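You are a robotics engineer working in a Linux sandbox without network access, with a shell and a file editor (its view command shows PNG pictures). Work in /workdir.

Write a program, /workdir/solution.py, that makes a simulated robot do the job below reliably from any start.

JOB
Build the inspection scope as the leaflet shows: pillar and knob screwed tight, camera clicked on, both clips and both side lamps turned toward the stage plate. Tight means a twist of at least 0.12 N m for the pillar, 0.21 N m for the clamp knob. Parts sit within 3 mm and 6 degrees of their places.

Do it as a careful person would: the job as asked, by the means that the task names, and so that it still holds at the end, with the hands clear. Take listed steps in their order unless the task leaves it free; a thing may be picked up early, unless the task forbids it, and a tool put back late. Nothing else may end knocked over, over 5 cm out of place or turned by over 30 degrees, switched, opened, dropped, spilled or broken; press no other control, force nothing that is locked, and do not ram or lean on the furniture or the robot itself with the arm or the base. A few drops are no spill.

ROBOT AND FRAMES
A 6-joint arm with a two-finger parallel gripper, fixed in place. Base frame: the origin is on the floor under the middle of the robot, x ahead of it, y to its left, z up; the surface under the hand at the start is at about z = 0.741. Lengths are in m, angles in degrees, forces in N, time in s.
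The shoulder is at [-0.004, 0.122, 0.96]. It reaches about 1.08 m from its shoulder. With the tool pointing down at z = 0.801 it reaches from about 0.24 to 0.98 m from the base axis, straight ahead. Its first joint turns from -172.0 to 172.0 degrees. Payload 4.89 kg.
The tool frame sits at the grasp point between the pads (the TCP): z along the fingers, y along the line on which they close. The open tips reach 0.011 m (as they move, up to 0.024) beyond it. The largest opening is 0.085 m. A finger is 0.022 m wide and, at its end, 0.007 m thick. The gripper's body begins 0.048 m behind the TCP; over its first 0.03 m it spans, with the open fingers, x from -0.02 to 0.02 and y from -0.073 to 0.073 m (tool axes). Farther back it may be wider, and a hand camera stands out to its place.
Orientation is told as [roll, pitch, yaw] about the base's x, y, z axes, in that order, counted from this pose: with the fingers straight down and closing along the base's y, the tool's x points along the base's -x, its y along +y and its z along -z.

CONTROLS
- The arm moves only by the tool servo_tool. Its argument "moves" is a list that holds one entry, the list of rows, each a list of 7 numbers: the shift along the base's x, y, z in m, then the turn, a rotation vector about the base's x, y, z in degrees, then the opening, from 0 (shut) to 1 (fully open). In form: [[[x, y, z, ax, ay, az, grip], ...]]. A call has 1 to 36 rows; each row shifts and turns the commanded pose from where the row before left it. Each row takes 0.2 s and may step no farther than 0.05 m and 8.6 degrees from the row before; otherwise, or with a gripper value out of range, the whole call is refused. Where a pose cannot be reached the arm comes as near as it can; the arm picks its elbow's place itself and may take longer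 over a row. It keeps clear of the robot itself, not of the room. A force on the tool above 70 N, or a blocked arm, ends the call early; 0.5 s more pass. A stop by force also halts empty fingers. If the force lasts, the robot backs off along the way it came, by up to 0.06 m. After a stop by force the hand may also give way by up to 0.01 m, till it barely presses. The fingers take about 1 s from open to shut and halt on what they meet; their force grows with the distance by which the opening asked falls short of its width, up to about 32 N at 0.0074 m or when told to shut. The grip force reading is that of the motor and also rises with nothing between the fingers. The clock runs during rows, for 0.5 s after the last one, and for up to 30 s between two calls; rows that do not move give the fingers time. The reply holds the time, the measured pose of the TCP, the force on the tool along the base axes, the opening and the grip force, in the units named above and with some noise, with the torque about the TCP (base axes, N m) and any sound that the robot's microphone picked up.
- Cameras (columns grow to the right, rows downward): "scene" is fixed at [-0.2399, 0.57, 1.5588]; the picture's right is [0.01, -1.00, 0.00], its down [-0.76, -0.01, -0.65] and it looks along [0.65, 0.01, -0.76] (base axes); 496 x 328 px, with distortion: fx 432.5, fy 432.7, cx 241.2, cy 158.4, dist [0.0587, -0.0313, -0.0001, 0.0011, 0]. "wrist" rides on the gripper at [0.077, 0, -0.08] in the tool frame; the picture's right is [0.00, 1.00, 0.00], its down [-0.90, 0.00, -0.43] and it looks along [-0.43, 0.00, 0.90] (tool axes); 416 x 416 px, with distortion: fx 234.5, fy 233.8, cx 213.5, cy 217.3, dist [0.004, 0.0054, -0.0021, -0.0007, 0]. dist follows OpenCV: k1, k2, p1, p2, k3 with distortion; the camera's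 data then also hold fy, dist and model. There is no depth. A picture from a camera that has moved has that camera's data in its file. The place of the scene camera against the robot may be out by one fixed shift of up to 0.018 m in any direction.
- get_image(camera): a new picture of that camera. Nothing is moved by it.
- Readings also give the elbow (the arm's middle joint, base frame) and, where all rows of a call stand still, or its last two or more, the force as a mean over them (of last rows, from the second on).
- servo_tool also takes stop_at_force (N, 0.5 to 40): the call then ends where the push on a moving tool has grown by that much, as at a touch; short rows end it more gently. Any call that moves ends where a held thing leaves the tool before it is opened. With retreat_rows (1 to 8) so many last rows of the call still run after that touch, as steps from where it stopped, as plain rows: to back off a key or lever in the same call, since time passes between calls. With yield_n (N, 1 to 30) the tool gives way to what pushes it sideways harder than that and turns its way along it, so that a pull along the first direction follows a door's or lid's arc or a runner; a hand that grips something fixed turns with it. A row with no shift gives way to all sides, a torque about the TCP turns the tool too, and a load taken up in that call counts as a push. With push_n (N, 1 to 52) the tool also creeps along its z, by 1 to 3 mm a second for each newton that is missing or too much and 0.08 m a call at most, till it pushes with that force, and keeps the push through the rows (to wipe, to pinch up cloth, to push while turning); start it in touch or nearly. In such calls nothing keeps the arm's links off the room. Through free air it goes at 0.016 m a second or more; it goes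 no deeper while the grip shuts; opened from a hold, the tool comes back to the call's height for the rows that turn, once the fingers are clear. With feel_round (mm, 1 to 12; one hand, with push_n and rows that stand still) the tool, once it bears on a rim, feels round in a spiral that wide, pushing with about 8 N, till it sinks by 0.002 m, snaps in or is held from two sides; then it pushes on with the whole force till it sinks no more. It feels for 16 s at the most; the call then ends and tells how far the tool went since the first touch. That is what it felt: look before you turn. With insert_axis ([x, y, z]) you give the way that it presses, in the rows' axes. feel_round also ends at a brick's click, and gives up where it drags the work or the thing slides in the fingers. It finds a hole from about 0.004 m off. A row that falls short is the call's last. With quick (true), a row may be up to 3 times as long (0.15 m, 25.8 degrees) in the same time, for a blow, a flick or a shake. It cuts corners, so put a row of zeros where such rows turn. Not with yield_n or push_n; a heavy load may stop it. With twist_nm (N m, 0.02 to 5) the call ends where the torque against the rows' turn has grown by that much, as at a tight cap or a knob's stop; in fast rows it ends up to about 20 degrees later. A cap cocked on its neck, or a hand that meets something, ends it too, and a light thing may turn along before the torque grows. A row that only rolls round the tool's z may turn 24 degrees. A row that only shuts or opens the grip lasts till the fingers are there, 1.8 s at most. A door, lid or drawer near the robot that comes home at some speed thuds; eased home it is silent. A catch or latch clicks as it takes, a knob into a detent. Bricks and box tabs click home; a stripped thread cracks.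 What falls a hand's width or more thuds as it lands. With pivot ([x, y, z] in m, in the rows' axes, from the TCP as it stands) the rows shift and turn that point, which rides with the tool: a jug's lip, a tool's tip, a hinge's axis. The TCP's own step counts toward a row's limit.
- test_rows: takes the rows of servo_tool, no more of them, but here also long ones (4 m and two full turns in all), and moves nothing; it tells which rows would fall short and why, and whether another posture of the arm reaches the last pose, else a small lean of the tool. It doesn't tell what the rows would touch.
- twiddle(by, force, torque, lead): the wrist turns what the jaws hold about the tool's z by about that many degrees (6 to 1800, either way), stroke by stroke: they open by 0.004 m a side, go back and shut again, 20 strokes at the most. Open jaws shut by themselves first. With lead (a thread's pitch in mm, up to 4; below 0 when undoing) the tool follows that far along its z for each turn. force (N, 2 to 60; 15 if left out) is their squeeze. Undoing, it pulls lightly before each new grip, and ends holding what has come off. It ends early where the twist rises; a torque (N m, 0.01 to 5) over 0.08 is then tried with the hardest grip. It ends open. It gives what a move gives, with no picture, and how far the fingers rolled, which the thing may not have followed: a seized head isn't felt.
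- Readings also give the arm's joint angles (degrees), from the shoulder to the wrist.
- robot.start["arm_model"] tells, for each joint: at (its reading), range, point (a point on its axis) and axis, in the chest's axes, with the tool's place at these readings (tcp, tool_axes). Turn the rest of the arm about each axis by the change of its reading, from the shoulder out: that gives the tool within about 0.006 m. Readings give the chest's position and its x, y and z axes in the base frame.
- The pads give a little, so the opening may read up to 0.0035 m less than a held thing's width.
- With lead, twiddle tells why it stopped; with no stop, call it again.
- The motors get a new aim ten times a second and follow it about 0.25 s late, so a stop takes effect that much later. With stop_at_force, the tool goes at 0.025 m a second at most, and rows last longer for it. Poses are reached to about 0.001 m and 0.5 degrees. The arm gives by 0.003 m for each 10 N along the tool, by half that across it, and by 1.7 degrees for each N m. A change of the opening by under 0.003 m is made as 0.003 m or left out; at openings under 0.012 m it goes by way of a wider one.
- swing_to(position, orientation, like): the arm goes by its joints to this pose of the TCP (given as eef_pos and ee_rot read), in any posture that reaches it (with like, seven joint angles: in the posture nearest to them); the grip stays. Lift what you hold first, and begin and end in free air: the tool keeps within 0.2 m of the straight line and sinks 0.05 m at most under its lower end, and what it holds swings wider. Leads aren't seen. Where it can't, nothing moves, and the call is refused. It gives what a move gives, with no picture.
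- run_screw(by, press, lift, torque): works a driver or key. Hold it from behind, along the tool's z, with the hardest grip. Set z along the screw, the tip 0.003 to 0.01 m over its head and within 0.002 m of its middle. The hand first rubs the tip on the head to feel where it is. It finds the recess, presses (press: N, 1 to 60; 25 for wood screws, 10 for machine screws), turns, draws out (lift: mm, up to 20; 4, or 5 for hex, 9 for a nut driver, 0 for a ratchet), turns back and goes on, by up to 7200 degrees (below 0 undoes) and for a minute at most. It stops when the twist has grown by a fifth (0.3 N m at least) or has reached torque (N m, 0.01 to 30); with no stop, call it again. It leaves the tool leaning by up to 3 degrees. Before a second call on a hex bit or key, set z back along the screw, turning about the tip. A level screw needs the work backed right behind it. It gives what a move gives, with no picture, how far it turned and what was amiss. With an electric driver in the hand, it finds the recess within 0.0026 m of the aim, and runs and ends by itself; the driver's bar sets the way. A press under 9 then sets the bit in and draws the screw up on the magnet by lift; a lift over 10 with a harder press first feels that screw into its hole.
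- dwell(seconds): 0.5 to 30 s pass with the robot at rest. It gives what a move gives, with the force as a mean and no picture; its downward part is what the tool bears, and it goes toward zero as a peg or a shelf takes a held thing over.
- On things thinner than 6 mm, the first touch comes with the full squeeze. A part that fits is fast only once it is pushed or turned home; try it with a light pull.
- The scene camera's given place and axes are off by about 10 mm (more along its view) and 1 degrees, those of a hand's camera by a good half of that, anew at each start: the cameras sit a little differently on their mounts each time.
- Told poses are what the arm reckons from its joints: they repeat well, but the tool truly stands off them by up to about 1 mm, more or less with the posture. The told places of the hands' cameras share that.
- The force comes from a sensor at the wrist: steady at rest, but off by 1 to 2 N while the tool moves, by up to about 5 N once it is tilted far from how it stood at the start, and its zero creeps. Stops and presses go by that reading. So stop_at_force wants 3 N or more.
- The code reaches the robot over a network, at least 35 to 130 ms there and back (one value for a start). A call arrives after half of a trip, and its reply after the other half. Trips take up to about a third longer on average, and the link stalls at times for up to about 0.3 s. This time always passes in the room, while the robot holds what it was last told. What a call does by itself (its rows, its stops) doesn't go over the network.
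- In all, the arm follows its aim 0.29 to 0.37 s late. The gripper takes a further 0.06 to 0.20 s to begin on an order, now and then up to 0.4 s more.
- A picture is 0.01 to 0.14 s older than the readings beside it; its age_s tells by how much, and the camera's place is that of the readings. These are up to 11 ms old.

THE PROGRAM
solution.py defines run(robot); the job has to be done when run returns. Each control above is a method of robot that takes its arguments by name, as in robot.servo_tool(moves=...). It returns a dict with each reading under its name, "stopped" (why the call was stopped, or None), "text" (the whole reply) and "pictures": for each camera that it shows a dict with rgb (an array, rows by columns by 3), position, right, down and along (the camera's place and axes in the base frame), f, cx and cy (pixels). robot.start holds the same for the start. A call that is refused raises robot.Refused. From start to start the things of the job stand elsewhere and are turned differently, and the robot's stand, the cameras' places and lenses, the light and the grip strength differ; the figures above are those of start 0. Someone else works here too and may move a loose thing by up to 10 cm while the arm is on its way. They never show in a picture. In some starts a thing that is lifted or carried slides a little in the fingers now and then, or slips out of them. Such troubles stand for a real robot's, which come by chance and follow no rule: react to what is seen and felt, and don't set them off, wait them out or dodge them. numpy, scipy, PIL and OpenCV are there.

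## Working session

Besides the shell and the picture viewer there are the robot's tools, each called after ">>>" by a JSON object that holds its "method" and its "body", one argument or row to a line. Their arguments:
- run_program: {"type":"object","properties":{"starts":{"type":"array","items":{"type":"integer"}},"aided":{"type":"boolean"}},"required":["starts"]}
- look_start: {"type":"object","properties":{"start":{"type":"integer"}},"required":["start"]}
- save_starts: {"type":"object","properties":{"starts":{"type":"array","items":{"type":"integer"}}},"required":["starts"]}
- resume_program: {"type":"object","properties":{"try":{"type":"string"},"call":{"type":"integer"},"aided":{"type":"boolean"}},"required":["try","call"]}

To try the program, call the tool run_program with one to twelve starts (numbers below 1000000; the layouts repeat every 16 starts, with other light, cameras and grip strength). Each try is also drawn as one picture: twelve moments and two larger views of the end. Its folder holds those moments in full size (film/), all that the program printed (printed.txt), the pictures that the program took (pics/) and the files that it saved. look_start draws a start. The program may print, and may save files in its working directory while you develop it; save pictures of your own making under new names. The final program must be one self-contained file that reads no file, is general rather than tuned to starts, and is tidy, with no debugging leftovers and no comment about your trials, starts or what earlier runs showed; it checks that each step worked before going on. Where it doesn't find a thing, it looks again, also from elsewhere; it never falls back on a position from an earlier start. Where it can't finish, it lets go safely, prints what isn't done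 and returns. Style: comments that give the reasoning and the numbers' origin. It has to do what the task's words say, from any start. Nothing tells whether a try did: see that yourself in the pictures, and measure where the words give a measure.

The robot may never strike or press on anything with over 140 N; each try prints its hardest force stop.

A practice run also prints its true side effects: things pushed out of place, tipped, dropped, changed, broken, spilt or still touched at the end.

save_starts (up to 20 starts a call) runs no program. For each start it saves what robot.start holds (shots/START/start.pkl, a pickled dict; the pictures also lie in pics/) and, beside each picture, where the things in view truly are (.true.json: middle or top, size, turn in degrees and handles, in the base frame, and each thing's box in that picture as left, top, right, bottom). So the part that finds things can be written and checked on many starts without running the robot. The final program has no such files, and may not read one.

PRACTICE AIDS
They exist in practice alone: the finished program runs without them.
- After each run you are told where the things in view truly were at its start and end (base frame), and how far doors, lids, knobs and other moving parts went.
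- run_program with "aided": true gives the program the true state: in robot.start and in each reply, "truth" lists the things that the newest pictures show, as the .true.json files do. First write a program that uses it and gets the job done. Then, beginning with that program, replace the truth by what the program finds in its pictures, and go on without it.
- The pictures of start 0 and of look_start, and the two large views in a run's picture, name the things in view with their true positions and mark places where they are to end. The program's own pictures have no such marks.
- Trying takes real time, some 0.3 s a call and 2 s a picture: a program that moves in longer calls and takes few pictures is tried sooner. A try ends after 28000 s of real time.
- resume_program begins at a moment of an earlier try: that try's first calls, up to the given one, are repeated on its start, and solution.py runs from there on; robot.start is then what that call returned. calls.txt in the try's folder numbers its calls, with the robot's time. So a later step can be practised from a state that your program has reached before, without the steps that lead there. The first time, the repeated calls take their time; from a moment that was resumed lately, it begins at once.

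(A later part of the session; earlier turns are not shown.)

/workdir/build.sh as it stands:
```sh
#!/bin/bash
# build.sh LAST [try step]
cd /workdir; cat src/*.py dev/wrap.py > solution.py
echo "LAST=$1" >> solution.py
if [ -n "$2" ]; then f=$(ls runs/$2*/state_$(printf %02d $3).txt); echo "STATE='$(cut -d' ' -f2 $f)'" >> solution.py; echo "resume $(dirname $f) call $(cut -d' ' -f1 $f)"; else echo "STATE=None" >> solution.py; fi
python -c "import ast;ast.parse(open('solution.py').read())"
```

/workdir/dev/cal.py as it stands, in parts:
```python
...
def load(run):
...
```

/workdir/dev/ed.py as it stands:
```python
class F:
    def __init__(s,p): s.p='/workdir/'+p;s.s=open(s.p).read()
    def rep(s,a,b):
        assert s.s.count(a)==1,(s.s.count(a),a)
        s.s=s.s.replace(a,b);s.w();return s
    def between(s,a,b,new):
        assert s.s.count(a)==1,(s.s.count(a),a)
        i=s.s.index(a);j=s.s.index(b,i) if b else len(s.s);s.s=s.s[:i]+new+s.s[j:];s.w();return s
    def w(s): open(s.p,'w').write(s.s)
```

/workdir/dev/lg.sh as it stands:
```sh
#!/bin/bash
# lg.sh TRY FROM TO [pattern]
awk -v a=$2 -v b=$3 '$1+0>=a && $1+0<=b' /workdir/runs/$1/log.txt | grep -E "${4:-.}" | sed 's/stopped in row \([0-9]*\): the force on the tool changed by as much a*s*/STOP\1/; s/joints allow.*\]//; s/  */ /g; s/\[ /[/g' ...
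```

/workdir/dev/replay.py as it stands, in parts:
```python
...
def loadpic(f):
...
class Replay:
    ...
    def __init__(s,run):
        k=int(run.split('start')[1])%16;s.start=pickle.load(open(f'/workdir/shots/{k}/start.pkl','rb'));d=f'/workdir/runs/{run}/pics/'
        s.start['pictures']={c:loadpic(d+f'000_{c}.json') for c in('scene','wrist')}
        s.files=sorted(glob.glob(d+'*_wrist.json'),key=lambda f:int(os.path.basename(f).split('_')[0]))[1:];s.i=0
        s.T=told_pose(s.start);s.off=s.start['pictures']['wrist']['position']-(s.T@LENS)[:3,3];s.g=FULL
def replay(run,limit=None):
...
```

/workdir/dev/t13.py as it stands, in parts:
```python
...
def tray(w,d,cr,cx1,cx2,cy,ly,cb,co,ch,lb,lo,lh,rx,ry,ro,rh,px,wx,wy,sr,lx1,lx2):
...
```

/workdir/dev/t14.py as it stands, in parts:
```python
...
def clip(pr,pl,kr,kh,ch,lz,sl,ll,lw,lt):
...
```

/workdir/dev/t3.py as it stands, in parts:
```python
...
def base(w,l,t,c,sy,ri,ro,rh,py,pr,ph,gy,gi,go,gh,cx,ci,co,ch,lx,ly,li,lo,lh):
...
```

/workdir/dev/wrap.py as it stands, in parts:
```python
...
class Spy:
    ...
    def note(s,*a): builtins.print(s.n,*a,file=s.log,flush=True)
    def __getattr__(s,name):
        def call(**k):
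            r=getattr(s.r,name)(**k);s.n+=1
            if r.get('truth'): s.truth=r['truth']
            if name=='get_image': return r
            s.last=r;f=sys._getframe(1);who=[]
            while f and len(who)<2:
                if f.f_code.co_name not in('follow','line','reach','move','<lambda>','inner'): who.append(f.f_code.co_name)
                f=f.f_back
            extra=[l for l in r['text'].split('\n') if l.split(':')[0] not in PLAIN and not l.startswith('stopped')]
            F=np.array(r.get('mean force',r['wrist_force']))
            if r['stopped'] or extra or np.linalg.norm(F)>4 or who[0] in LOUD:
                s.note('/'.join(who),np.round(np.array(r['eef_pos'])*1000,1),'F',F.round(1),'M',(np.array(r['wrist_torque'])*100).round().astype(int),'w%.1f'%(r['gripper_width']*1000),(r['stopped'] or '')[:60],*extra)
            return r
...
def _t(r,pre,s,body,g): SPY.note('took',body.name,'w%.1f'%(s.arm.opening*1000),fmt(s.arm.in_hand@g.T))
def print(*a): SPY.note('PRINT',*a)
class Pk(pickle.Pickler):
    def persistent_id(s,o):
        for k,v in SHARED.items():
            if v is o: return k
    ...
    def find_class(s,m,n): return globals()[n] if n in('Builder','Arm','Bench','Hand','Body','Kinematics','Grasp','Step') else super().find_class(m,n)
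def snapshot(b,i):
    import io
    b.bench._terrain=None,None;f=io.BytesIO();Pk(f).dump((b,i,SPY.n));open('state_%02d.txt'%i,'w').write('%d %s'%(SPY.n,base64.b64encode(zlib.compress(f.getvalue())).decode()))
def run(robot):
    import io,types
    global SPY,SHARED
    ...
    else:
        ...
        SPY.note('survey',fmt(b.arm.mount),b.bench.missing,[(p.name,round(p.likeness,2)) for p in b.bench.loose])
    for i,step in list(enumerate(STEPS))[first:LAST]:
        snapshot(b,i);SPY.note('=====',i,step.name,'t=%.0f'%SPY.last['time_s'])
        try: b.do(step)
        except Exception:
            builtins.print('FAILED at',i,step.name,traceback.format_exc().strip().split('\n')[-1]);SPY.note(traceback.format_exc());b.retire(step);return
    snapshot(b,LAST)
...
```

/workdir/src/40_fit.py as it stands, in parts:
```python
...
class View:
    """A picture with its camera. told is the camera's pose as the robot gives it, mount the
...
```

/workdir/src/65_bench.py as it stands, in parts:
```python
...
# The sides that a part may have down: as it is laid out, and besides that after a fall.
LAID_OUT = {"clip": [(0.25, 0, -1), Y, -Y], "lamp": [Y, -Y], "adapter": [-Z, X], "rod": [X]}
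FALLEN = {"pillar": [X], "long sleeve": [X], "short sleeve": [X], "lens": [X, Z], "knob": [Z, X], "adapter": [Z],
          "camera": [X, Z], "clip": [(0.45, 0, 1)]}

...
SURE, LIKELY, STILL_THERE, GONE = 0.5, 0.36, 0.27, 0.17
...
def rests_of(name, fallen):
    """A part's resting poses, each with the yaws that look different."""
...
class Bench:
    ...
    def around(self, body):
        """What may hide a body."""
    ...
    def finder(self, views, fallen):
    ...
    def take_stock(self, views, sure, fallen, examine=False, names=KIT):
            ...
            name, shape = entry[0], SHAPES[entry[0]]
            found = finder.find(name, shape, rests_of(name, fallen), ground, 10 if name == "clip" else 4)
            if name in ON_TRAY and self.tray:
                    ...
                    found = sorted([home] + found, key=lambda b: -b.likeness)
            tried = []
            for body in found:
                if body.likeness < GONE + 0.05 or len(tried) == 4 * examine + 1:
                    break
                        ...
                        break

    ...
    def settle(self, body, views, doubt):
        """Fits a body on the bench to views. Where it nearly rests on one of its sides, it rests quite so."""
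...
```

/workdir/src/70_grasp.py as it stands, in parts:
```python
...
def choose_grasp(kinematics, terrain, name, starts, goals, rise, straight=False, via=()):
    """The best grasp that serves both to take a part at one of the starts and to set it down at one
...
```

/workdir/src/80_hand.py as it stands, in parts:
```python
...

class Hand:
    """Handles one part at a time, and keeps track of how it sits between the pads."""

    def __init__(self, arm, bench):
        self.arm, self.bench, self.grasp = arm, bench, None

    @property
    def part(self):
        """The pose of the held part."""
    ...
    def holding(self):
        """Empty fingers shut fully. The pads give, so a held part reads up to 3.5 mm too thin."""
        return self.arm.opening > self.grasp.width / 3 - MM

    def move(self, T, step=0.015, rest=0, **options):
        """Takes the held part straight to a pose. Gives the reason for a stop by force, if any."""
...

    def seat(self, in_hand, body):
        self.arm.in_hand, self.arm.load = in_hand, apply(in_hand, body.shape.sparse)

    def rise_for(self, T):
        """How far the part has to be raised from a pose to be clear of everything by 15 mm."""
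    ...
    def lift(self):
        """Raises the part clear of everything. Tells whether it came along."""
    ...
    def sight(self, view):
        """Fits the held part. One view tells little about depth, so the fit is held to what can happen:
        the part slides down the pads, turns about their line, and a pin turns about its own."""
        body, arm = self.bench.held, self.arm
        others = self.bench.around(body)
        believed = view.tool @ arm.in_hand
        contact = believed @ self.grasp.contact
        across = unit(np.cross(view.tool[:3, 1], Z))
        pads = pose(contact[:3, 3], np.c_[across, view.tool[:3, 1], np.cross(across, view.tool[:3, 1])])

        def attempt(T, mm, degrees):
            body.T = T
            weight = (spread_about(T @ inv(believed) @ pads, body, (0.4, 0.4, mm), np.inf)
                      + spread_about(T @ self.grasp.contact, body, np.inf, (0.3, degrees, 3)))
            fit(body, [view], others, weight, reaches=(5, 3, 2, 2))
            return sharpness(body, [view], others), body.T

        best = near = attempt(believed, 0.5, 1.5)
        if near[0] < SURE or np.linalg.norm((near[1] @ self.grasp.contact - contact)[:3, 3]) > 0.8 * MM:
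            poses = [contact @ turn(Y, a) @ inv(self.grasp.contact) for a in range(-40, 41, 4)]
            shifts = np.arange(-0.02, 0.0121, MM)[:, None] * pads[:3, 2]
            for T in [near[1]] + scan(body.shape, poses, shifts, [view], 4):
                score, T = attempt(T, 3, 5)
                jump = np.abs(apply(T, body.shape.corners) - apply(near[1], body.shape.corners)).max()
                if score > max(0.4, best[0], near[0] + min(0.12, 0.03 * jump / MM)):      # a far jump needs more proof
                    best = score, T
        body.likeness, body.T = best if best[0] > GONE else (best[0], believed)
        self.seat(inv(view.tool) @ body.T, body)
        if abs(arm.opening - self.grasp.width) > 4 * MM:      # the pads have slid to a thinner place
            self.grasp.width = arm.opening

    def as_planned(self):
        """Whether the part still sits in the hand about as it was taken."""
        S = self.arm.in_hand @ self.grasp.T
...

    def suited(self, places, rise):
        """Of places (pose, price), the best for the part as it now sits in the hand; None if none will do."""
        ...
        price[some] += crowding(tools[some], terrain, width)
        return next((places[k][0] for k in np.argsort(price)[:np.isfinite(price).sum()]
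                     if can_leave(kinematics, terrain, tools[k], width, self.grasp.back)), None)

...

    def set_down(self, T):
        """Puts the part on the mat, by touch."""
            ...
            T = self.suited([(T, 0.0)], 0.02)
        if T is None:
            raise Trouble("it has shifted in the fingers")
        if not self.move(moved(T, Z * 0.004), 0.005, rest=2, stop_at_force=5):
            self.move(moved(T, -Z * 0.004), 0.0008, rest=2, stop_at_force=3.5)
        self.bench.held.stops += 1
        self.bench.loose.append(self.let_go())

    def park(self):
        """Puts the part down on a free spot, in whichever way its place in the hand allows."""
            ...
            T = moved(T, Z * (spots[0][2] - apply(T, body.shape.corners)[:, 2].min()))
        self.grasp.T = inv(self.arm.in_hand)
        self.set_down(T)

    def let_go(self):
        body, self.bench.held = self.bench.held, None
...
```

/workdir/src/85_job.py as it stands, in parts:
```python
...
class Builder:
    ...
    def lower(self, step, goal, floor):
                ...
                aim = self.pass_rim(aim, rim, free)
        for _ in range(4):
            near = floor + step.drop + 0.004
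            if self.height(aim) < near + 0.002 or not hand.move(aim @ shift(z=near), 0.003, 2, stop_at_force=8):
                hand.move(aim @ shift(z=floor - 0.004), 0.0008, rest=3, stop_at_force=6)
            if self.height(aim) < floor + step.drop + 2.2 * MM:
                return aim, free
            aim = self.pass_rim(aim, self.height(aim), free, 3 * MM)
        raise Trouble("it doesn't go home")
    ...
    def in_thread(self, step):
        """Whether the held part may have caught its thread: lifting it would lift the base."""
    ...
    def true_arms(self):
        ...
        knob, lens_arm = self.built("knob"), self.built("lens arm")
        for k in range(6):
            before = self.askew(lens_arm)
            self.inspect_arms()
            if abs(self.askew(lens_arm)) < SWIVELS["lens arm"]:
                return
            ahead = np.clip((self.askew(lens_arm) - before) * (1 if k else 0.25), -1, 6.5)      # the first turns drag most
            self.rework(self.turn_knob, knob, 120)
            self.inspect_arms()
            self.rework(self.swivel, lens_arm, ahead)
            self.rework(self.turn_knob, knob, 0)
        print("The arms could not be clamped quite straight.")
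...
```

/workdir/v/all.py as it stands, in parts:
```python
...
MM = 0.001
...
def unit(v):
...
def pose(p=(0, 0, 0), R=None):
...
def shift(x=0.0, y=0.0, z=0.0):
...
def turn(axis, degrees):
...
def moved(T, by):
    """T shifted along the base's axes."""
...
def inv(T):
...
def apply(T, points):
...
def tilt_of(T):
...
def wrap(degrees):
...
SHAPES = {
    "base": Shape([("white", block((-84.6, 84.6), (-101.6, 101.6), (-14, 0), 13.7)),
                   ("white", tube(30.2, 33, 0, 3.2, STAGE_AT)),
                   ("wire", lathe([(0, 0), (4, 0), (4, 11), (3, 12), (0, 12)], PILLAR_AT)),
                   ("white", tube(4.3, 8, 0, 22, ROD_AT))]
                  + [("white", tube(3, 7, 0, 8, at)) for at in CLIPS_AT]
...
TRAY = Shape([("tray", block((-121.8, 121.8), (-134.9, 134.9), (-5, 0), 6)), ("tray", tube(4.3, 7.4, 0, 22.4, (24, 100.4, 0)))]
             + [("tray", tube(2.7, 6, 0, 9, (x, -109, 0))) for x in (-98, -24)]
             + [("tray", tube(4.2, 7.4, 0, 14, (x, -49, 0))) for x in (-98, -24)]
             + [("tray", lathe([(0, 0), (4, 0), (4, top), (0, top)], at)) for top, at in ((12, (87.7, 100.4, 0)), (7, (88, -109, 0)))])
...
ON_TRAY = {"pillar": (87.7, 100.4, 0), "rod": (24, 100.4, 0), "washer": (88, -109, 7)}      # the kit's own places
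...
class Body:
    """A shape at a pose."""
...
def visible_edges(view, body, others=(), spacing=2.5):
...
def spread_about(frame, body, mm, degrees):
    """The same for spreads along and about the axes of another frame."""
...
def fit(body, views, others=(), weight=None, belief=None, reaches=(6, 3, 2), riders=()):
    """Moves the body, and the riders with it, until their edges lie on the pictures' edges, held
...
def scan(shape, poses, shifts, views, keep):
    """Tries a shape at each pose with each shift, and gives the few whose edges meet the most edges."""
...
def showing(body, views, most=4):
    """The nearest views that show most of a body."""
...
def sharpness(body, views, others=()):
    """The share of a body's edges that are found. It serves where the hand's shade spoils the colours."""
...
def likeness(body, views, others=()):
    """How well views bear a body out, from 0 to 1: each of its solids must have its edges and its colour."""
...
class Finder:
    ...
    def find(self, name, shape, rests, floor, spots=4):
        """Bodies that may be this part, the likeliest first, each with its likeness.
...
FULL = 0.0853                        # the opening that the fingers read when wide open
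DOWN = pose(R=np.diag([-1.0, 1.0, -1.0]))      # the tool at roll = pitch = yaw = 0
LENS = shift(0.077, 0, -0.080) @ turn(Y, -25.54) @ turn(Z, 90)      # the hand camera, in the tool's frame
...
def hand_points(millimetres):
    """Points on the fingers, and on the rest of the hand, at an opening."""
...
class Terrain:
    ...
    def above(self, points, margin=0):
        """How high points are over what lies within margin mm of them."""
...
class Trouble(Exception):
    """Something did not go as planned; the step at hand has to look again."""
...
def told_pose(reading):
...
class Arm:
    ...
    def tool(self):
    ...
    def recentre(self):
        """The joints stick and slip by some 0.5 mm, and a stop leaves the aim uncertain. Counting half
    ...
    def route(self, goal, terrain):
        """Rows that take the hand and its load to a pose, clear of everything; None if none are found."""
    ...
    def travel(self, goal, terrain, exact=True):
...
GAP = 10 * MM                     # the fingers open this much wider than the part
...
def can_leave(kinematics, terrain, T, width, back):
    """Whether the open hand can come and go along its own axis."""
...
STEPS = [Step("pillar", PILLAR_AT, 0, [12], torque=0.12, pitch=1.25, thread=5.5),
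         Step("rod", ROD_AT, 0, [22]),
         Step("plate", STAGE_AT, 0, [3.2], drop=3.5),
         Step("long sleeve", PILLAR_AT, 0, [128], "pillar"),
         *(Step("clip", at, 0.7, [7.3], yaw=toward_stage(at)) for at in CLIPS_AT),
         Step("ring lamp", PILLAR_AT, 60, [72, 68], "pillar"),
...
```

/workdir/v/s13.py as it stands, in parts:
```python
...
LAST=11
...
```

View /workdir/v/a.png

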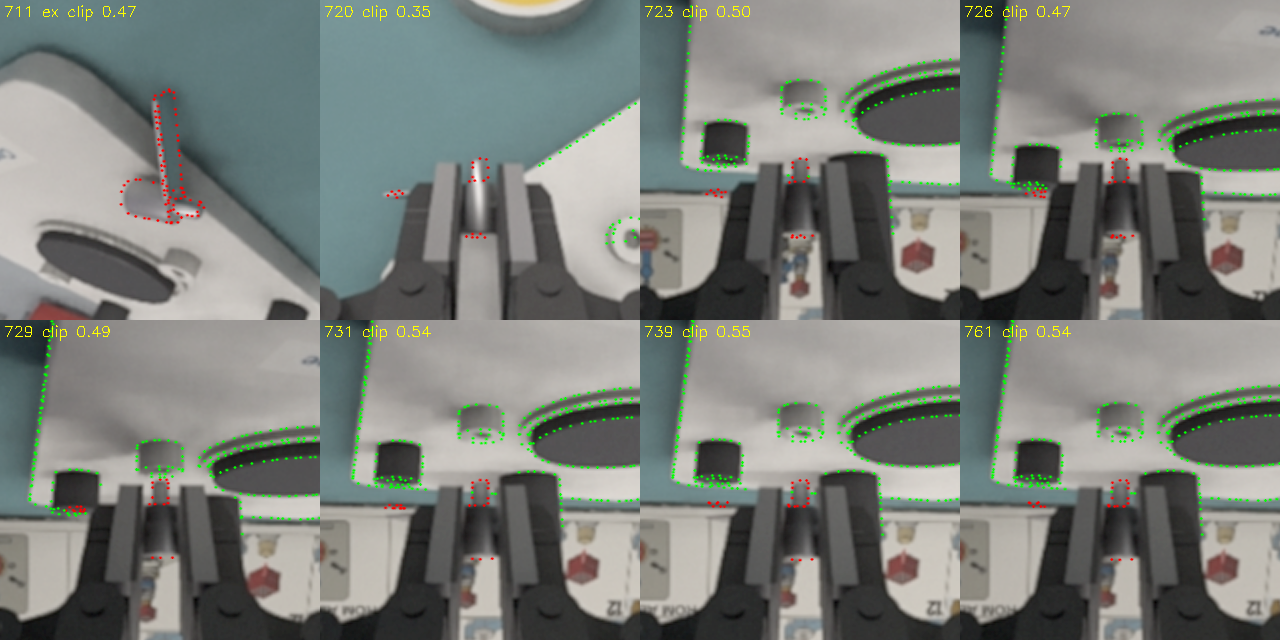

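```bash
cd /workdir && cat > dev/t31.py <<'E'
exec(open('/workdir/dev/replay.py').read())
R=Replay(sys.argv[1]);print(R.off, R.start['eef_pos'])
for f in R.files[:18]:
    p=loadpic(f);print(os.path.basename(f),p['position'],p['along'],p['f'])
print(loadpic('runs/%s/pics/000_scene.json'%sys.argv[1])['position'],pickle.load(open('shots/10/start.pkl','rb'))['pictures']['scene']['position'])
print(open('runs/%s/pics/000_wrist.json'%sys.argv[1]).read())
E
python dev/t31.py 024_start26; ls -la runs/024_start26/pics | head; ls runs/024_start26/pics | wc -l; grep -c get_image runs/024_start26/calls.txt
```

```text
[-0.22  0.04  0.06] [0.3359, 0.4688, 1.0298]
003_wrist.json [0.5  0.34 1.04] [0.3097, 0.298, -0.9029] 234.5
005_wrist.json [0.42 0.39 1.06] [0.3098, 0.2981, -0.9028] 234.5
008_wrist.json [0.24 0.57 1.06] [0.3102, 0.2977, -0.9029] 234.5
010_wrist.json [0.08 0.75 1.06] [0.3102, 0.2978, -0.9028] 234.5
013_wrist.json [0.32 0.83 1.  ] [0.5291, 0.4756, -0.7028] 234.5
015_wrist.json [0.46 0.66 1.04] [0.3083, 0.3015, -0.9022] 234.5
018_wrist.json [0.54 0.58 1.06] [0.3083, 0.3017, -0.9022] 234.5
020_wrist.json [0.67 0.57 1.  ] [0.4158, 0.5738, -0.7056] 234.5
022_wrist.json [0.63 0.49 1.04] [0.3043, 0.3014, -0.9036] 234.5
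025_wrist.json [0.38 0.57 0.93] [0.5466, 0.6149, -0.5686] 234.5
027_wrist.json [0.35 0.79 0.92] [0.7307, -0.456, -0.5081] 234.5
030_wrist.json [0.47 0.74 0.99] [0.1386, -0.4069, -0.9029] 234.5
033_wrist.json [0.45 0.66 0.99] [0.3273, 0.2757, -0.9038] 234.5
035_wrist.json [0.61 0.56 0.92] [-0.5355, 0.6739, -0.509] 234.5
038_wrist.json [0.54 0.68 0.99] [-0.4227, 0.0907, -0.9018] 234.5
041_wrist.json [0.62 0.44 1.08] [0.3846, 0.1933, -0.9026] 234.5
043_wrist.json [0.66 0.46 0.99] [0.3849, 0.1933, -0.9025] 234.5
046_wrist.json [0.6  0.58 0.93] [0.8888, 0.1466, -0.4343] 234.5
[-0.32  1.01  1.76] [-0.21  0.82  1.44]
{"position": [0.0409, 0.5094, 1.1669], "right": [-0.0008, 1.0, -0.0011], "down": [0.9028, 0.0012, 0.4302], "along": [0.4302, -0.0007, -0.9028], "f": 234.5, "cx": 213.5, "cy": 217.3, "fy": 233.8, "dist": [0.004, 0.0054, -0.0021, -0.0007, 0], "model": "radial", "age_s": 0.132}
total 11268
drwxr-xr-x 2 agent agent   4096 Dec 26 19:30 .
drwxr-xr-x 4 agent agent   4096 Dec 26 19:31 ..
-rw-r--r-- 1 agent agent    278 Jan  1  1970 000_scene.json
-rw-r--r-- 1 agent agent 261336 Jan  1  1970 000_scene.png
-rw-r--r-- 1 agent agent    275 Jan  1  1970 000_wrist.json
-rw-r--r-- 1 agent agent 256435 Jan  1  1970 000_wrist.png
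-rw-r--r-- 1 agent agent    274 Jan  1  1970 003_wrist.json
-rw-r--r-- 1 agent agent 244487 Jan  1  1970 003_wrist.png
-rw-r--r-- 1 agent agent    275 Jan  1  1970 005_wrist.json
92
44
```

```bash
cd /workdir && python - <<'E'
exec(open('dev/ed.py').read())
f=F('dev/replay.py')
f.rep('''s.T=told_pose(s.start);s.off=s.start['pictures']['wrist']['position']-(s.T@LENS)[:3,3];s.g=FULL''','''s.off=np.zeros(3);s.start['eef_pos']=(View(s.start['pictures']['wrist']).T@inv(LENS))[:3,3]''')
E
python dev/t30.py 024_start26
```

```text
find pillar [(0.37, array([319., -23.,  77.])), (0.11, array([-139., -166.,   71.])), (0.06, array([-146., -118.,   75.]))]
settle pillar 4 0.36 [319. -22.  76.] tilt 0
find rod [(0.52, array([ 478., -272.,    1.])), (0.52, array([ 478., -271.,    1.])), (0.44, array([ 477., -193.,    1.]))]
settle rod 4 0.43 [255. -22.  69.] tilt 0
find washer [(0.54, array([ 320., -232.,    8.])), (0.29, array([-165.,  -68.,    6.])), (0.26, array([190.,  41.,   5.]))]
settle washer 2 0.57 [ 319. -233.   13.] tilt 0
settle pillar 4 0.49 [320. -23.  80.] tilt 0
settle rod 4 0.52 [256. -23.  70.] tilt 0
settle washer 4 0.56 [ 320. -233.   15.] tilt 0
19.988155603408813 15 [] [  2.68  -2.12 -10.06  -0.49   0.24   0.05]
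[('pillar', 0.49), ('rod', 0.52), ('washer', 0.56), ('camera', 0.72), ('lens arm', 0.67), ('knob', 0.62), ('adapter', 0.63), ('ring lamp', 0.51), ('lens', 0.62), ('long sleeve', 0.71), ('plate', 0.81), ('short sleeve', 0.73), ('lamp', 0.6), ('clip', 0.61), ('clip', 0.51), ('lamp', 0.59)]
```

View /workdir/v/a.png

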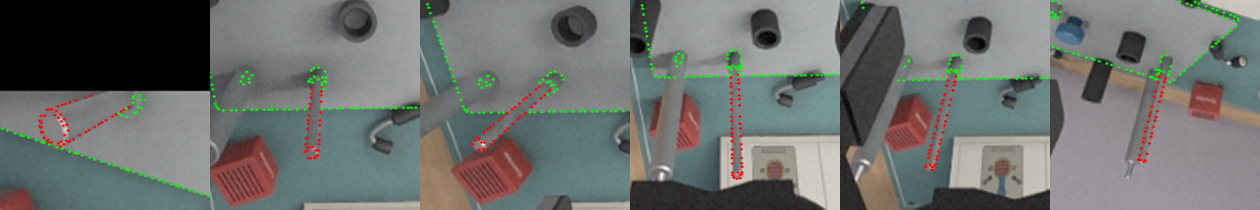

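```bash
cd /workdir && python - <<'E'
import cv2,numpy as np
fs=[65,68,91,93,97,99]
ims=[cv2.imread('runs/024_start21/o_%04d.png'%f) for f in fs]
cv2.imwrite('v/a.png',np.vstack([np.hstack(ims[:3]),np.hstack(ims[3:])]))
E
dev/lg.sh 024_start21 388 480 . 150 | head -40
```

```text
388 confirm lens arm True 0.62 [-0.22 0.44 0.86 2.63 -0.08 0.01]
388 ===== 9 washer t=898
398 examine washer True 0.30 [0.68 -1.32 -1.61 -0.66 -0.9 -16.41] tilt 1 [326. -228. 9.]
398 plan washer 3.0 lean 1/0 True [0. 0. 0.]
405 took washer w29.7 [-0.26 0. 0.51 0. 0.25 0. ]
407 sight washer 0.47 [-0.07 0.12 6.28 -0.03 -1.64 0.05]
410 sight washer 0.61 [-0.03 0.02 -0.05 -0.02 -0.06 -0.05]
411 set_down/park [196.3 742.6 765.8] F [0.2 0.2 1.7] M [-8 14 0] w29.7 STOP5
419 examine washer True 0.67 [-0.11 0.23 -5.61 -0.24 -0.51 -5.98] tilt 0 [-240. -155. 3.]
419 plan washer 6.2 lean 0/0 True [0. 0. 0.5]
426 took washer w30.0 [-0.02 0. 0.05 0. 0.02 -0. ]
428 sight washer 0.62 [-0.07 0.12 -0.01 -0.01 -0.34 0.04]
429 travel/carry [196.2 742.3 858.4] F [0. 0.5 0.3] M [-9 0 2] w0.0 stopped in row 4: the held thing left the tool; the commande
429 PRINT washer: stopped in row 4: the held thing left the tool; the commanded pose is now the measured one
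432 confirm washer False 0.62 [-181.69 -127.08 -52.41 -0.28 -0.04 -28.27]
444 examine washer True 0.66 [-0.16 -0.09 -0.21 -1.34 -0.19 -10.18] tilt 0 [-240. -155. 3.]
444 recovered washer
450 examine washer True 0.63 [0.06 -0.07 -0.06 -0.04 0. -4.28] tilt 0 [-240. -155. 3.]
450 plan washer 6.2 lean 0/0 True [0. 0. 0.5]
457 took washer w29.2 [0.22 0. 0.17 0. 0.08 -0. ]
459 sight washer 0.63 [0.22 0.09 0.29 -0. -0.6 0.02]
461 sight washer 0.61 [0.07 0.02 -0.03 0.02 0.12 -0.13]
461 aims base [0.2 -0.11 -0.29] aim [-0.06 -0.07 0. ] part [0.13 0.55 34.89 -0.08 -0.27] lag [0.21 -0.07 -0.06 -0.1 0.06 -0.05]
464 sight washer 0.60 [0.02 0.01 -0.04 0.01 -0.07 0.01]
464 aims base [-0.23 0.29 -0.14] aim [-0.17 0.03 0. ] part [0.24 0. 22.77 0.11 0.22] lag [-0.13 -0.05 -0.34 0.13 0.01 -0. ]
467 sight washer 0.60 [0.01 -0.03 -0.03 0.01 -0.04 -0.2 ]
467 aims base [0.06 -0.28 0. ] aim [-0.12 0. 0. ] part [-0.2 0.57 21.64 0.07 0.24] lag [0.2 -0.04 0.16 0.12 -0.04 0. ]
468 pass_rim/lower [413.1 702.4 929.8] F [0. 0.3 -0.3] M [-5 0 2] w29.2 
469 pass_rim/lower [413.4 702. 924.5] F [0.4 0.3 -0.2] M [-6 4 3] w29.2 
471 lower/attempt [414.1 702.4 911.4] F [-0.2 -0.2 1.7] M [-2 2 2] w29.2 STOP17
471 home [-0.29 0.05 1.54] [-0.71 -0.33 2.01]
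476 confirm washer True 0.40 [-0.52 0.45 1.2 1.98 1.71 -45.08]
476 ===== 10 knob t=1062
```

View /workdir/v/a.png

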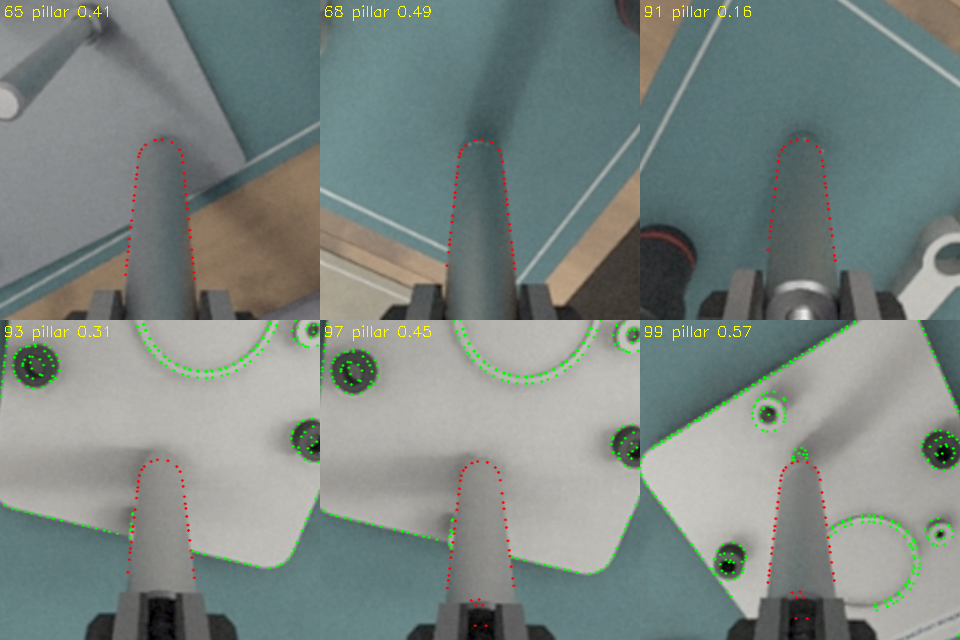

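```bash
cd /workdir && cat > /tmp/e.py <<'E'
exec(open('dev/ed.py').read())
f=F('src/80_hand.py')
f.rep('''class Hand:
    """Handles''','''SLIDE = 0.02                      # how far a part may slide down the pads unnoticed


class Hand:
    """Handles''')
f.rep('''        self.arm, self.bench, self.grasp = arm, bench, None
''','''        self.arm, self.bench, self.grasp = arm, bench, None
        self.trusted = None               # the part's pose in the hand when it was taken, or last clearly seen to shift
''')
f.rep('''return self.arm.opening > self.grasp.width / 3 - MM''','''return self.arm.opening > min(self.grasp.width / 3 - MM, 2 * MM)''')
f.rep('''    def seat(self, in_hand, body):
        self.arm.in_hand, self.arm.load = in_hand, apply(in_hand, body.shape.sparse)
''','''    def seat(self, in_hand, body, trusted=True):
        self.arm.in_hand, self.arm.load = in_hand, apply(in_hand, body.shape.sparse)
        self.trusted = in_hand if trusted else self.trusted
''')
f.between('''        """Fits the held part. One view''','''    def as_planned''','''        """Fits the held part. One view tells little about depth, so the fit is held to what can happen:
        the part slides down the pads, turns about their line, and a pin turns about its own. All these
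        views are alike and would add up their errors, so each fit begins from the trusted pose."""
        body, arm = self.bench.held, self.arm
        others = self.bench.around(body)
        believed = view.tool @ self.trusted
        contact = believed @ self.grasp.contact
        across = unit(np.cross(view.tool[:3, 1], Z))
        pads = pose(contact[:3, 3], np.c_[across, view.tool[:3, 1], np.cross(across, view.tool[:3, 1])])

        def attempt(T, mm, degrees):
            body.T = T
            weight = (spread_about(T @ inv(believed) @ pads, body, (0.4, 0.4, mm), np.inf)
                      + spread_about(T @ self.grasp.contact, body, np.inf, (0.3, degrees, 3)))
            fit(body, [view], others, weight, reaches=(5, 3, 2, 2))
            return sharpness(body, [view], others), body.T

        best = near = attempt(believed, 0.5, 1)
        chance = 4 / (len(visible_edges(view, body, others).index) + 5)      # a few edge points come and go by chance
        if near[0] < SURE + 0.1 or np.linalg.norm((near[1] @ self.grasp.contact - contact)[:3, 3]) > 0.8 * MM:
            poses = [contact @ turn(Y, a) @ inv(self.grasp.contact) for a in range(-40, 41, 4)]
            shifts = np.arange(-0.03, 0.0121, MM)[:, None] * pads[:3, 2]
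            for T in [near[1]] + scan(body.shape, poses, shifts, [view], 4):
                score, T = attempt(T, 3, 5)
                jump = np.abs(apply(T, body.shape.corners) - apply(near[1], body.shape.corners)).max()
                if score > max(0.4, best[0], near[0] + max(chance, min(0.12, 0.03 * jump / MM))):      # a far jump needs more proof
                    best = score, T
        body.likeness, body.T = best if best[0] > GONE else (best[0], believed)
        self.seat(inv(view.tool) @ body.T, body, best is not near)
        self.grasp.width = max(self.grasp.width, arm.opening)

''')
f.between('''        return next((places[k][0] for k in np.argsort(price)''','''    def set_down''','''        good = (places[k][0] for k in np.argsort(price)[:np.isfinite(price).sum()]
                if can_leave(kinematics, terrain, tools[k], width, self.grasp.back))
        return next((T for T in itertools.islice(good, 6) if self.arm.route(self.over(T), terrain) is not None), None)

    def over(self, T):
        """The tool's pose with the part clear above a pose."""
        return moved(T, Z * self.rise_for(T)) @ inv(self.arm.in_hand)

    def carry(self, T):
        """Takes the part to above a pose, with room for a slide under it where the arm's reach allows."""
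        arm, goal, load = self.arm, self.over(T), self.arm.load
        try:
            arm.load = np.concatenate([load] + [load[::2] - SLIDE * tool[2, :3] for tool in (arm.tool, goal)])
            arm.travel(moved(goal, Z * SLIDE), self.bench.terrain())
        except NoWay:
            arm.load = load
            arm.travel(goal, self.bench.terrain())
        finally:
            arm.load = load
        if not self.holding():
            raise Trouble("it slipped out")
        arm.recentre()

''')
f.between('''        if T is None:
            T = pose(spots[0], self.part''','''        self.grasp.T = inv''','''        if T is None:
            T = self.suited(self.low_places(spots), 0.02)
        if T is None:
            raise Trouble("there is no place to put it down")
''')
f.rep('''    def let_go(self):''','''    def low_places(self, spots):
        """Poses in which the part, or else the hand, just touches the mat. The price is the part's height."""
        shape, terrain, places = self.bench.held.shape, self.bench.terrain(), []
        fingers, rest = hand_points(round((self.grasp.width + GAP) / MM))
        for R in Arm.ORIENTATIONS:
            T = pose(R=R) @ self.arm.in_hand
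            centre = apply(T, shape.mass_centre)
            height = centre[2] - min((self.arm.load @ R[2]).min(), (fingers @ R[2]).min() - 3 * MM, (rest @ R[2]).min() - 6 * MM)
            places += [(moved(T, spot - centre + Z * height), height / (3 * MM)) for spot in spots]
        return [(T, price) for T, price in places if terrain.above(apply(T, shape.sparse), 7).min() > -0.5 * MM]

    def let_go(self):''')
f=F('src/85_job.py')
f.rep('''        for _ in range(4):
            near = floor + step.drop + 0.004''','''        slack = np.clip((step.rims[-1] - floor) / 2, 2.2 * MM, 3.3 * MM)      # nearer to home than to the rim
        for _ in range(4):
            near = floor + step.drop + 0.004''')
f.rep('''floor + step.drop + 2.2 * MM:''','''floor + step.drop + slack:''')
f.rep('''        for _ in range(4):
            try:
                if bench.held and (bench.base and self.in_thread(step) or not hand.lift()):
                    hand.let_go()
                elif bench.held:
                    hand.park()
''','''        for k in range(6):
            try:
                if bench.held and (bench.base and self.in_thread(step) or not hand.lift()):
                    hand.let_go()
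                elif bench.held and k < 3:
                    hand.park()
                elif bench.held:                            # on whatever lies under it
                    hand.move(moved(hand.part, -Z * 0.3), 0.004, stop_at_force=4)
                    hand.let_go()
''')
f=F('src/65_bench.py')
f.rep('''"adapter": [-Z, X], "rod": [X]}''','''"adapter": [-Z, X], "rod": []}''')
f.rep('''FALLEN = {"pillar": [X], "long sleeve": [X], "short sleeve": [X], "lens": [X, Z], "knob": [Z, X], "adapter": [Z],
          "camera"''','''FALLEN = {"pillar": [X], "rod": [X], "long sleeve": [X], "short sleeve": [X], "lens": [X, Z], "knob": [Z, X],
          "adapter": [Z], "camera"''')
f.between('''            found = finder.find(name, shape, rests_of''','''            tried = []''','''            rests = rests_of(name, fallen)
            found = finder.find(name, shape, rests, ground, 10 if name in ("clip", "rod") else 4) if rests else []
            if name == "rod":                                   # any long edge looks like it, but goes on past its ends
                for body in found:
                    body.likeness += 0.1 - 0.8 * max(likeness(Body(shape, body.T @ shift(z=z)), showing(body, views)) for z in (-0.1, 0.1))
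            if name in ON_TRAY and self.tray:
                home = Body(shape, self.tray.T @ pose(np.array(ON_TRAY[name]) * MM), name)
                self.settle(home, showing(home, views), 0.003)
                home.likeness += 0.25 if home.likeness > 0.28 else GONE      # its holder speaks for it
                found.append(home)
''')
f.rep('''            for body in found:
                if body.likeness < GONE + 0.05''','''            for body in sorted(found, key=lambda b: -b.likeness):
                if body.likeness < GONE + 0.05''')
f=F('dev/wrap.py')
f.rep('''def print(*a): SPY.note('PRINT',*a)''','''def print(*a):
    SPY.note('PRINT',*a)
    if CUR: snapshot(CUR[0],CUR[1],'trouble_%04d.txt'%SPY.n)
CUR=[]''')
f.rep('''def snapshot(b,i):''','''def snapshot(b,i,name=None):''')
f.rep('''open('state_%02d.txt'%i,'w')''','''open(name or 'state_%02d.txt'%i,'w')''')
f.rep('''snapshot(b,i);SPY.note''','''CUR[:]=b,i;snapshot(b,i);SPY.note''')
f.rep('''SPY.note(traceback.format_exc());''','''SPY.note(traceback.format_exc());snapshot(b,i,'trouble_end.txt');''')
E
python /tmp/e.py && cat src/*.py > v/all.py && python dev/undef.py v/all.py | grep -v "unused local"; grep -n "def take_stock" -A36 src/65_bench.py
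```

```text
undefined SPY strokes
unused globals ['run']
unused attrs set() {'__init__'}
178:    def take_stock(self, views, sure, fallen, examine=False, names=KIT):
179-        """Searches views for the missing parts. Unless they are sure, finds count only after a close look."""
180-        finder, ground = self.finder(views, fallen), self.ground()
181-        for entry in [entry for entry in self.missing if entry[0] in names]:
182-            name, shape = entry[0], SHAPES[entry[0]]
183-            rests = rests_of(name, fallen)
184-            found = finder.find(name, shape, rests, ground, 10 if name in ("clip", "rod") else 4) if rests else []
185-            if name == "rod":                                   # any long edge looks like it, but goes on past its ends
186-                for body in found:
187-                    body.likeness += 0.1 - 0.8 * max(likeness(Body(shape, body.T @ shift(z=z)), showing(body, views)) for z in (-0.1, 0.1))
188-            if name in ON_TRAY and self.tray:
189-                home = Body(shape, self.tray.T @ pose(np.array(ON_TRAY[name]) * MM), name)
190-                self.settle(home, showing(home, views), 0.003)
191-                home.likeness += 0.25 if home.likeness > 0.28 else GONE      # its holder speaks for it
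192-                found.append(home)
193-            tried = []
194-            for body in sorted(found, key=lambda b: -b.likeness):
195-                if body.likeness < GONE + 0.05 or len(tried) == 4 * examine + 1:
196-                    break
197-                if all(np.linalg.norm(body.middle - place) > 0.02 for place in tried):
198-                    tried.append(body.middle)
199-                    if body.likeness > sure or examine and self.examine(body, fallen, LIKELY):
200-                        self.missing = [e for e in self.missing if e is not entry]
201-                        self.add(body)
202-                        finder.explain(body)
203-                        break
204-
205-    def add(self, body):
206-        if body.name == "base":
207-            self.base = body
208-            for part in self.built:
209-                part.T = body.T @ part.seat
210-        else:
211-            self.loose.append(body)
212-
213-    def lose(self, body):
214-        """Strikes a part from the map; it has to be searched for."""
```

```bash
cd /workdir && python - <<'E'
exec(open('dev/ed.py').read())
f=F('src/65_bench.py')
f.rep('''home.likeness += 0.25 if home.likeness > 0.28 else GONE      # its holder speaks for it''','''home.likeness += 0.23                           # its holder speaks for it''')
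E
cat >> dev/replay.py <<'E'
def load_state(path,robot=None):
    import io,zlib,base64
    sh={'robot':robot,'TRAY':TRAY,**{'s'+k:v for k,v in SHAPES.items()},**{'step%d'%i:s for i,s in enumerate(STEPS)}}
    class Uk(pickle.Unpickler):
        def persistent_load(s,k): return sh.get(k)
        def find_class(s,m,n): return globals()[n] if n in('Builder','Arm','Bench','Hand','Body','Kinematics','Grasp','Step') else super().find_class(m,n)
    b,i,n=Uk(io.BytesIO(zlib.decompress(base64.b64decode(open(path).read().split()[1])))).load();return b,i
class Mover:
    class Refused(Exception): pass
    def __init__(s): s.g=1
    def servo_tool(s,moves,**k):
        T=s.arm.aim
        return {'stopped':None,'text':'','eef_pos':T[:3,3],'ee_rot':Rotation.from_matrix((T@DOWN)[:3,:3]).as_euler('xyz',degrees=True),'gripper_width':s.w}
E
cat > dev/t32.py <<'E'
exec(open('/workdir/dev/replay.py').read())
rng=np.random.default_rng(1)
for name,stepi in(('clip',4),('lamp',11),('lens',13),('camera',15),('short sleeve',7)):
  for rot in(0,12,-12,30):
    M=Mover();b,i=load_state('runs/024_start33/state_04.txt',M);M.arm=b.arm;B=b.bench;step=STEPS[stepi]
    body=next(x for x in B.loose if x.name==name)
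    goals=[(B.base.T@step.seat@turn(Z,y),0.) for y in range(0,360,15)]
    g=choose_grasp(b.arm.kinematics,B.terrain(body),name,[(body.T,0.)],goals,.03)
    if not g: print(name,'none');break
    B.loose.remove(body);B.held=body;b.hand.grasp=g;M.w=g.width
    ih=inv(g.T)@g.contact@turn(Y,rot)@inv(g.contact);b.hand.seat(ih,body)
    b.arm.aim=moved(g.goal@g.T,Z*.03);b.arm.reading=M.servo_tool(0)
    res=[];b.hand.set_down=lambda T:(res.append(T),b.hand.carry(T))
    t=time.time()
    try: b.hand.park();T=res[0];print(name,rot,'tilt %.0f'%tilt_of(T),'low %.1f'%(B.terrain().above(apply(T,body.shape.sparse)).min()*1e3),'lean %.0f'%tilt_of(T@inv(ih)@DOWN),'%.1fs'%(time.time()-t))
    except Trouble as e: print(name,rot,e)
E
python dev/t32.py; python dev/t30.py 024_start26 | tail -12
```

```text
clip 0 tilt 90 low -0.0 lean 55 0.1s
clip 12 tilt 90 low -0.0 lean 43 0.1s
clip -12 tilt 14 low 0.0 lean 26 0.1s
clip 30 tilt 90 low -0.0 lean 25 0.1s
lamp 0 tilt 85 low 0.0 lean 40 0.3s
lamp 12 tilt 73 low 0.0 lean 40 0.3s
lamp -12 tilt 97 low 0.0 lean 40 0.3s
lamp 30 tilt 55 low 0.0 lean 40 0.3s
lens 0 tilt 0 low 0.0 lean 0 0.1s
lens 12 tilt 0 low 0.0 lean 12 0.1s
lens -12 tilt 0 low 0.0 lean 12 0.0s
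lens 30 tilt 0 low 0.0 lean 30 0.0s
camera 0 tilt 0 low 0.0 lean 0 0.0s
camera 12 tilt 0 low 0.0 lean 12 0.0s
camera -12 tilt 0 low 0.0 lean 12 0.0s
camera 30 tilt 0 low 0.0 lean 30 0.1s
short sleeve 0 tilt 0 low 0.0 lean 10 0.1s
short sleeve 12 tilt 0 low 0.0 lean 22 0.1s
short sleeve -12 tilt 0 low 0.0 lean 2 0.1s
short sleeve 30 tilt 0 low 0.0 lean 40 0.1s
find pillar [(0.37, array([319., -23.,  77.])), (0.11, array([-139., -166.,   71.])), (0.06, array([-146., -118.,   75.]))]
settle pillar 4 0.36 [319. -22.  76.] tilt 0
settle rod 4 0.43 [255. -22.  69.] tilt 0
find washer [(0.54, array([ 320., -232.,    8.])), (0.29, array([-165.,  -68.,    6.])), (0.26, array([190.,  41.,   5.]))]
settle washer 2 0.57 [ 319. -233.   13.] tilt 0
settle pillar 4 0.49 [320. -23.  80.] tilt 0
settle rod 4 0.52 [256. -23.  70.] tilt 0
settle washer 4 0.56 [ 320. -233.   15.] tilt 0
18.496883153915405 15 [] [  2.68  -2.12 -10.06  -0.49   0.24   0.05]
[('pillar', 0.49), ('rod', 0.52), ('washer', 0.56), ('camera', 0.72), ('lens arm', 0.67), ('knob', 0.62), ('adapter', 0.63), ('ring lamp', 0.51), ('lens', 0.62), ('long sleeve', 0.71), ('plate', 0.81), ('short sleeve', 0.73), ('lamp', 0.6), ('clip', 0.61), ('clip', 0.51), ('lamp', 0.59)]
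```

```bash
cd /workdir && python -c "
import json;print(json.load(open('shots/3/pics/000_scene.true.json'))['things'][2])" && python - <<'E'
exec(open('dev/ed.py').read())
f=F('dev/wrap.py')
f.rep('''if r.get('truth'): s.truth=r['truth']''','''if r.get('truth'): s.truth+=r['truth']''')
f.rep('''    for i,step in list(enumerate(STEPS))[first:LAST]:''','''        if SPY.truth:
            bad=[]
            for p in b.bench.loose+[b.bench.base]:
                d=min([np.linalg.norm(p.middle-t['centre']) for t in SPY.truth if p.name.split()[0] in t['name'] and p.name.split()[-1] in t['name']] or [9])
                if d>.0045: bad.append('%s %.0fmm %.2f'%(p.name,d*1e3,p.likeness))
            dup=[p.name for p in b.bench.loose for q in b.bench.loose if id(p)<id(q) and np.linalg.norm(p.middle-q.middle)<.02]
            builtins.print('SURVEY',SPY.n,'missing',b.bench.missing,'bad',bad,'dup',dup,'tray',b.bench.tray is not None)
    for i,step in list(enumerate(STEPS))[first:LAST]:''')
E
./build.sh 0
```

```text
{'name': 'stage clip', 'centre': [0.583, 0.205, 0.748], 'size': [0.038, 0.011, 0.022], 'yaw': 49.0, 'tilt': 11, 'foot_top_z': [0.734, 0.762], 'box': [339, 133, 352, 138]}
```

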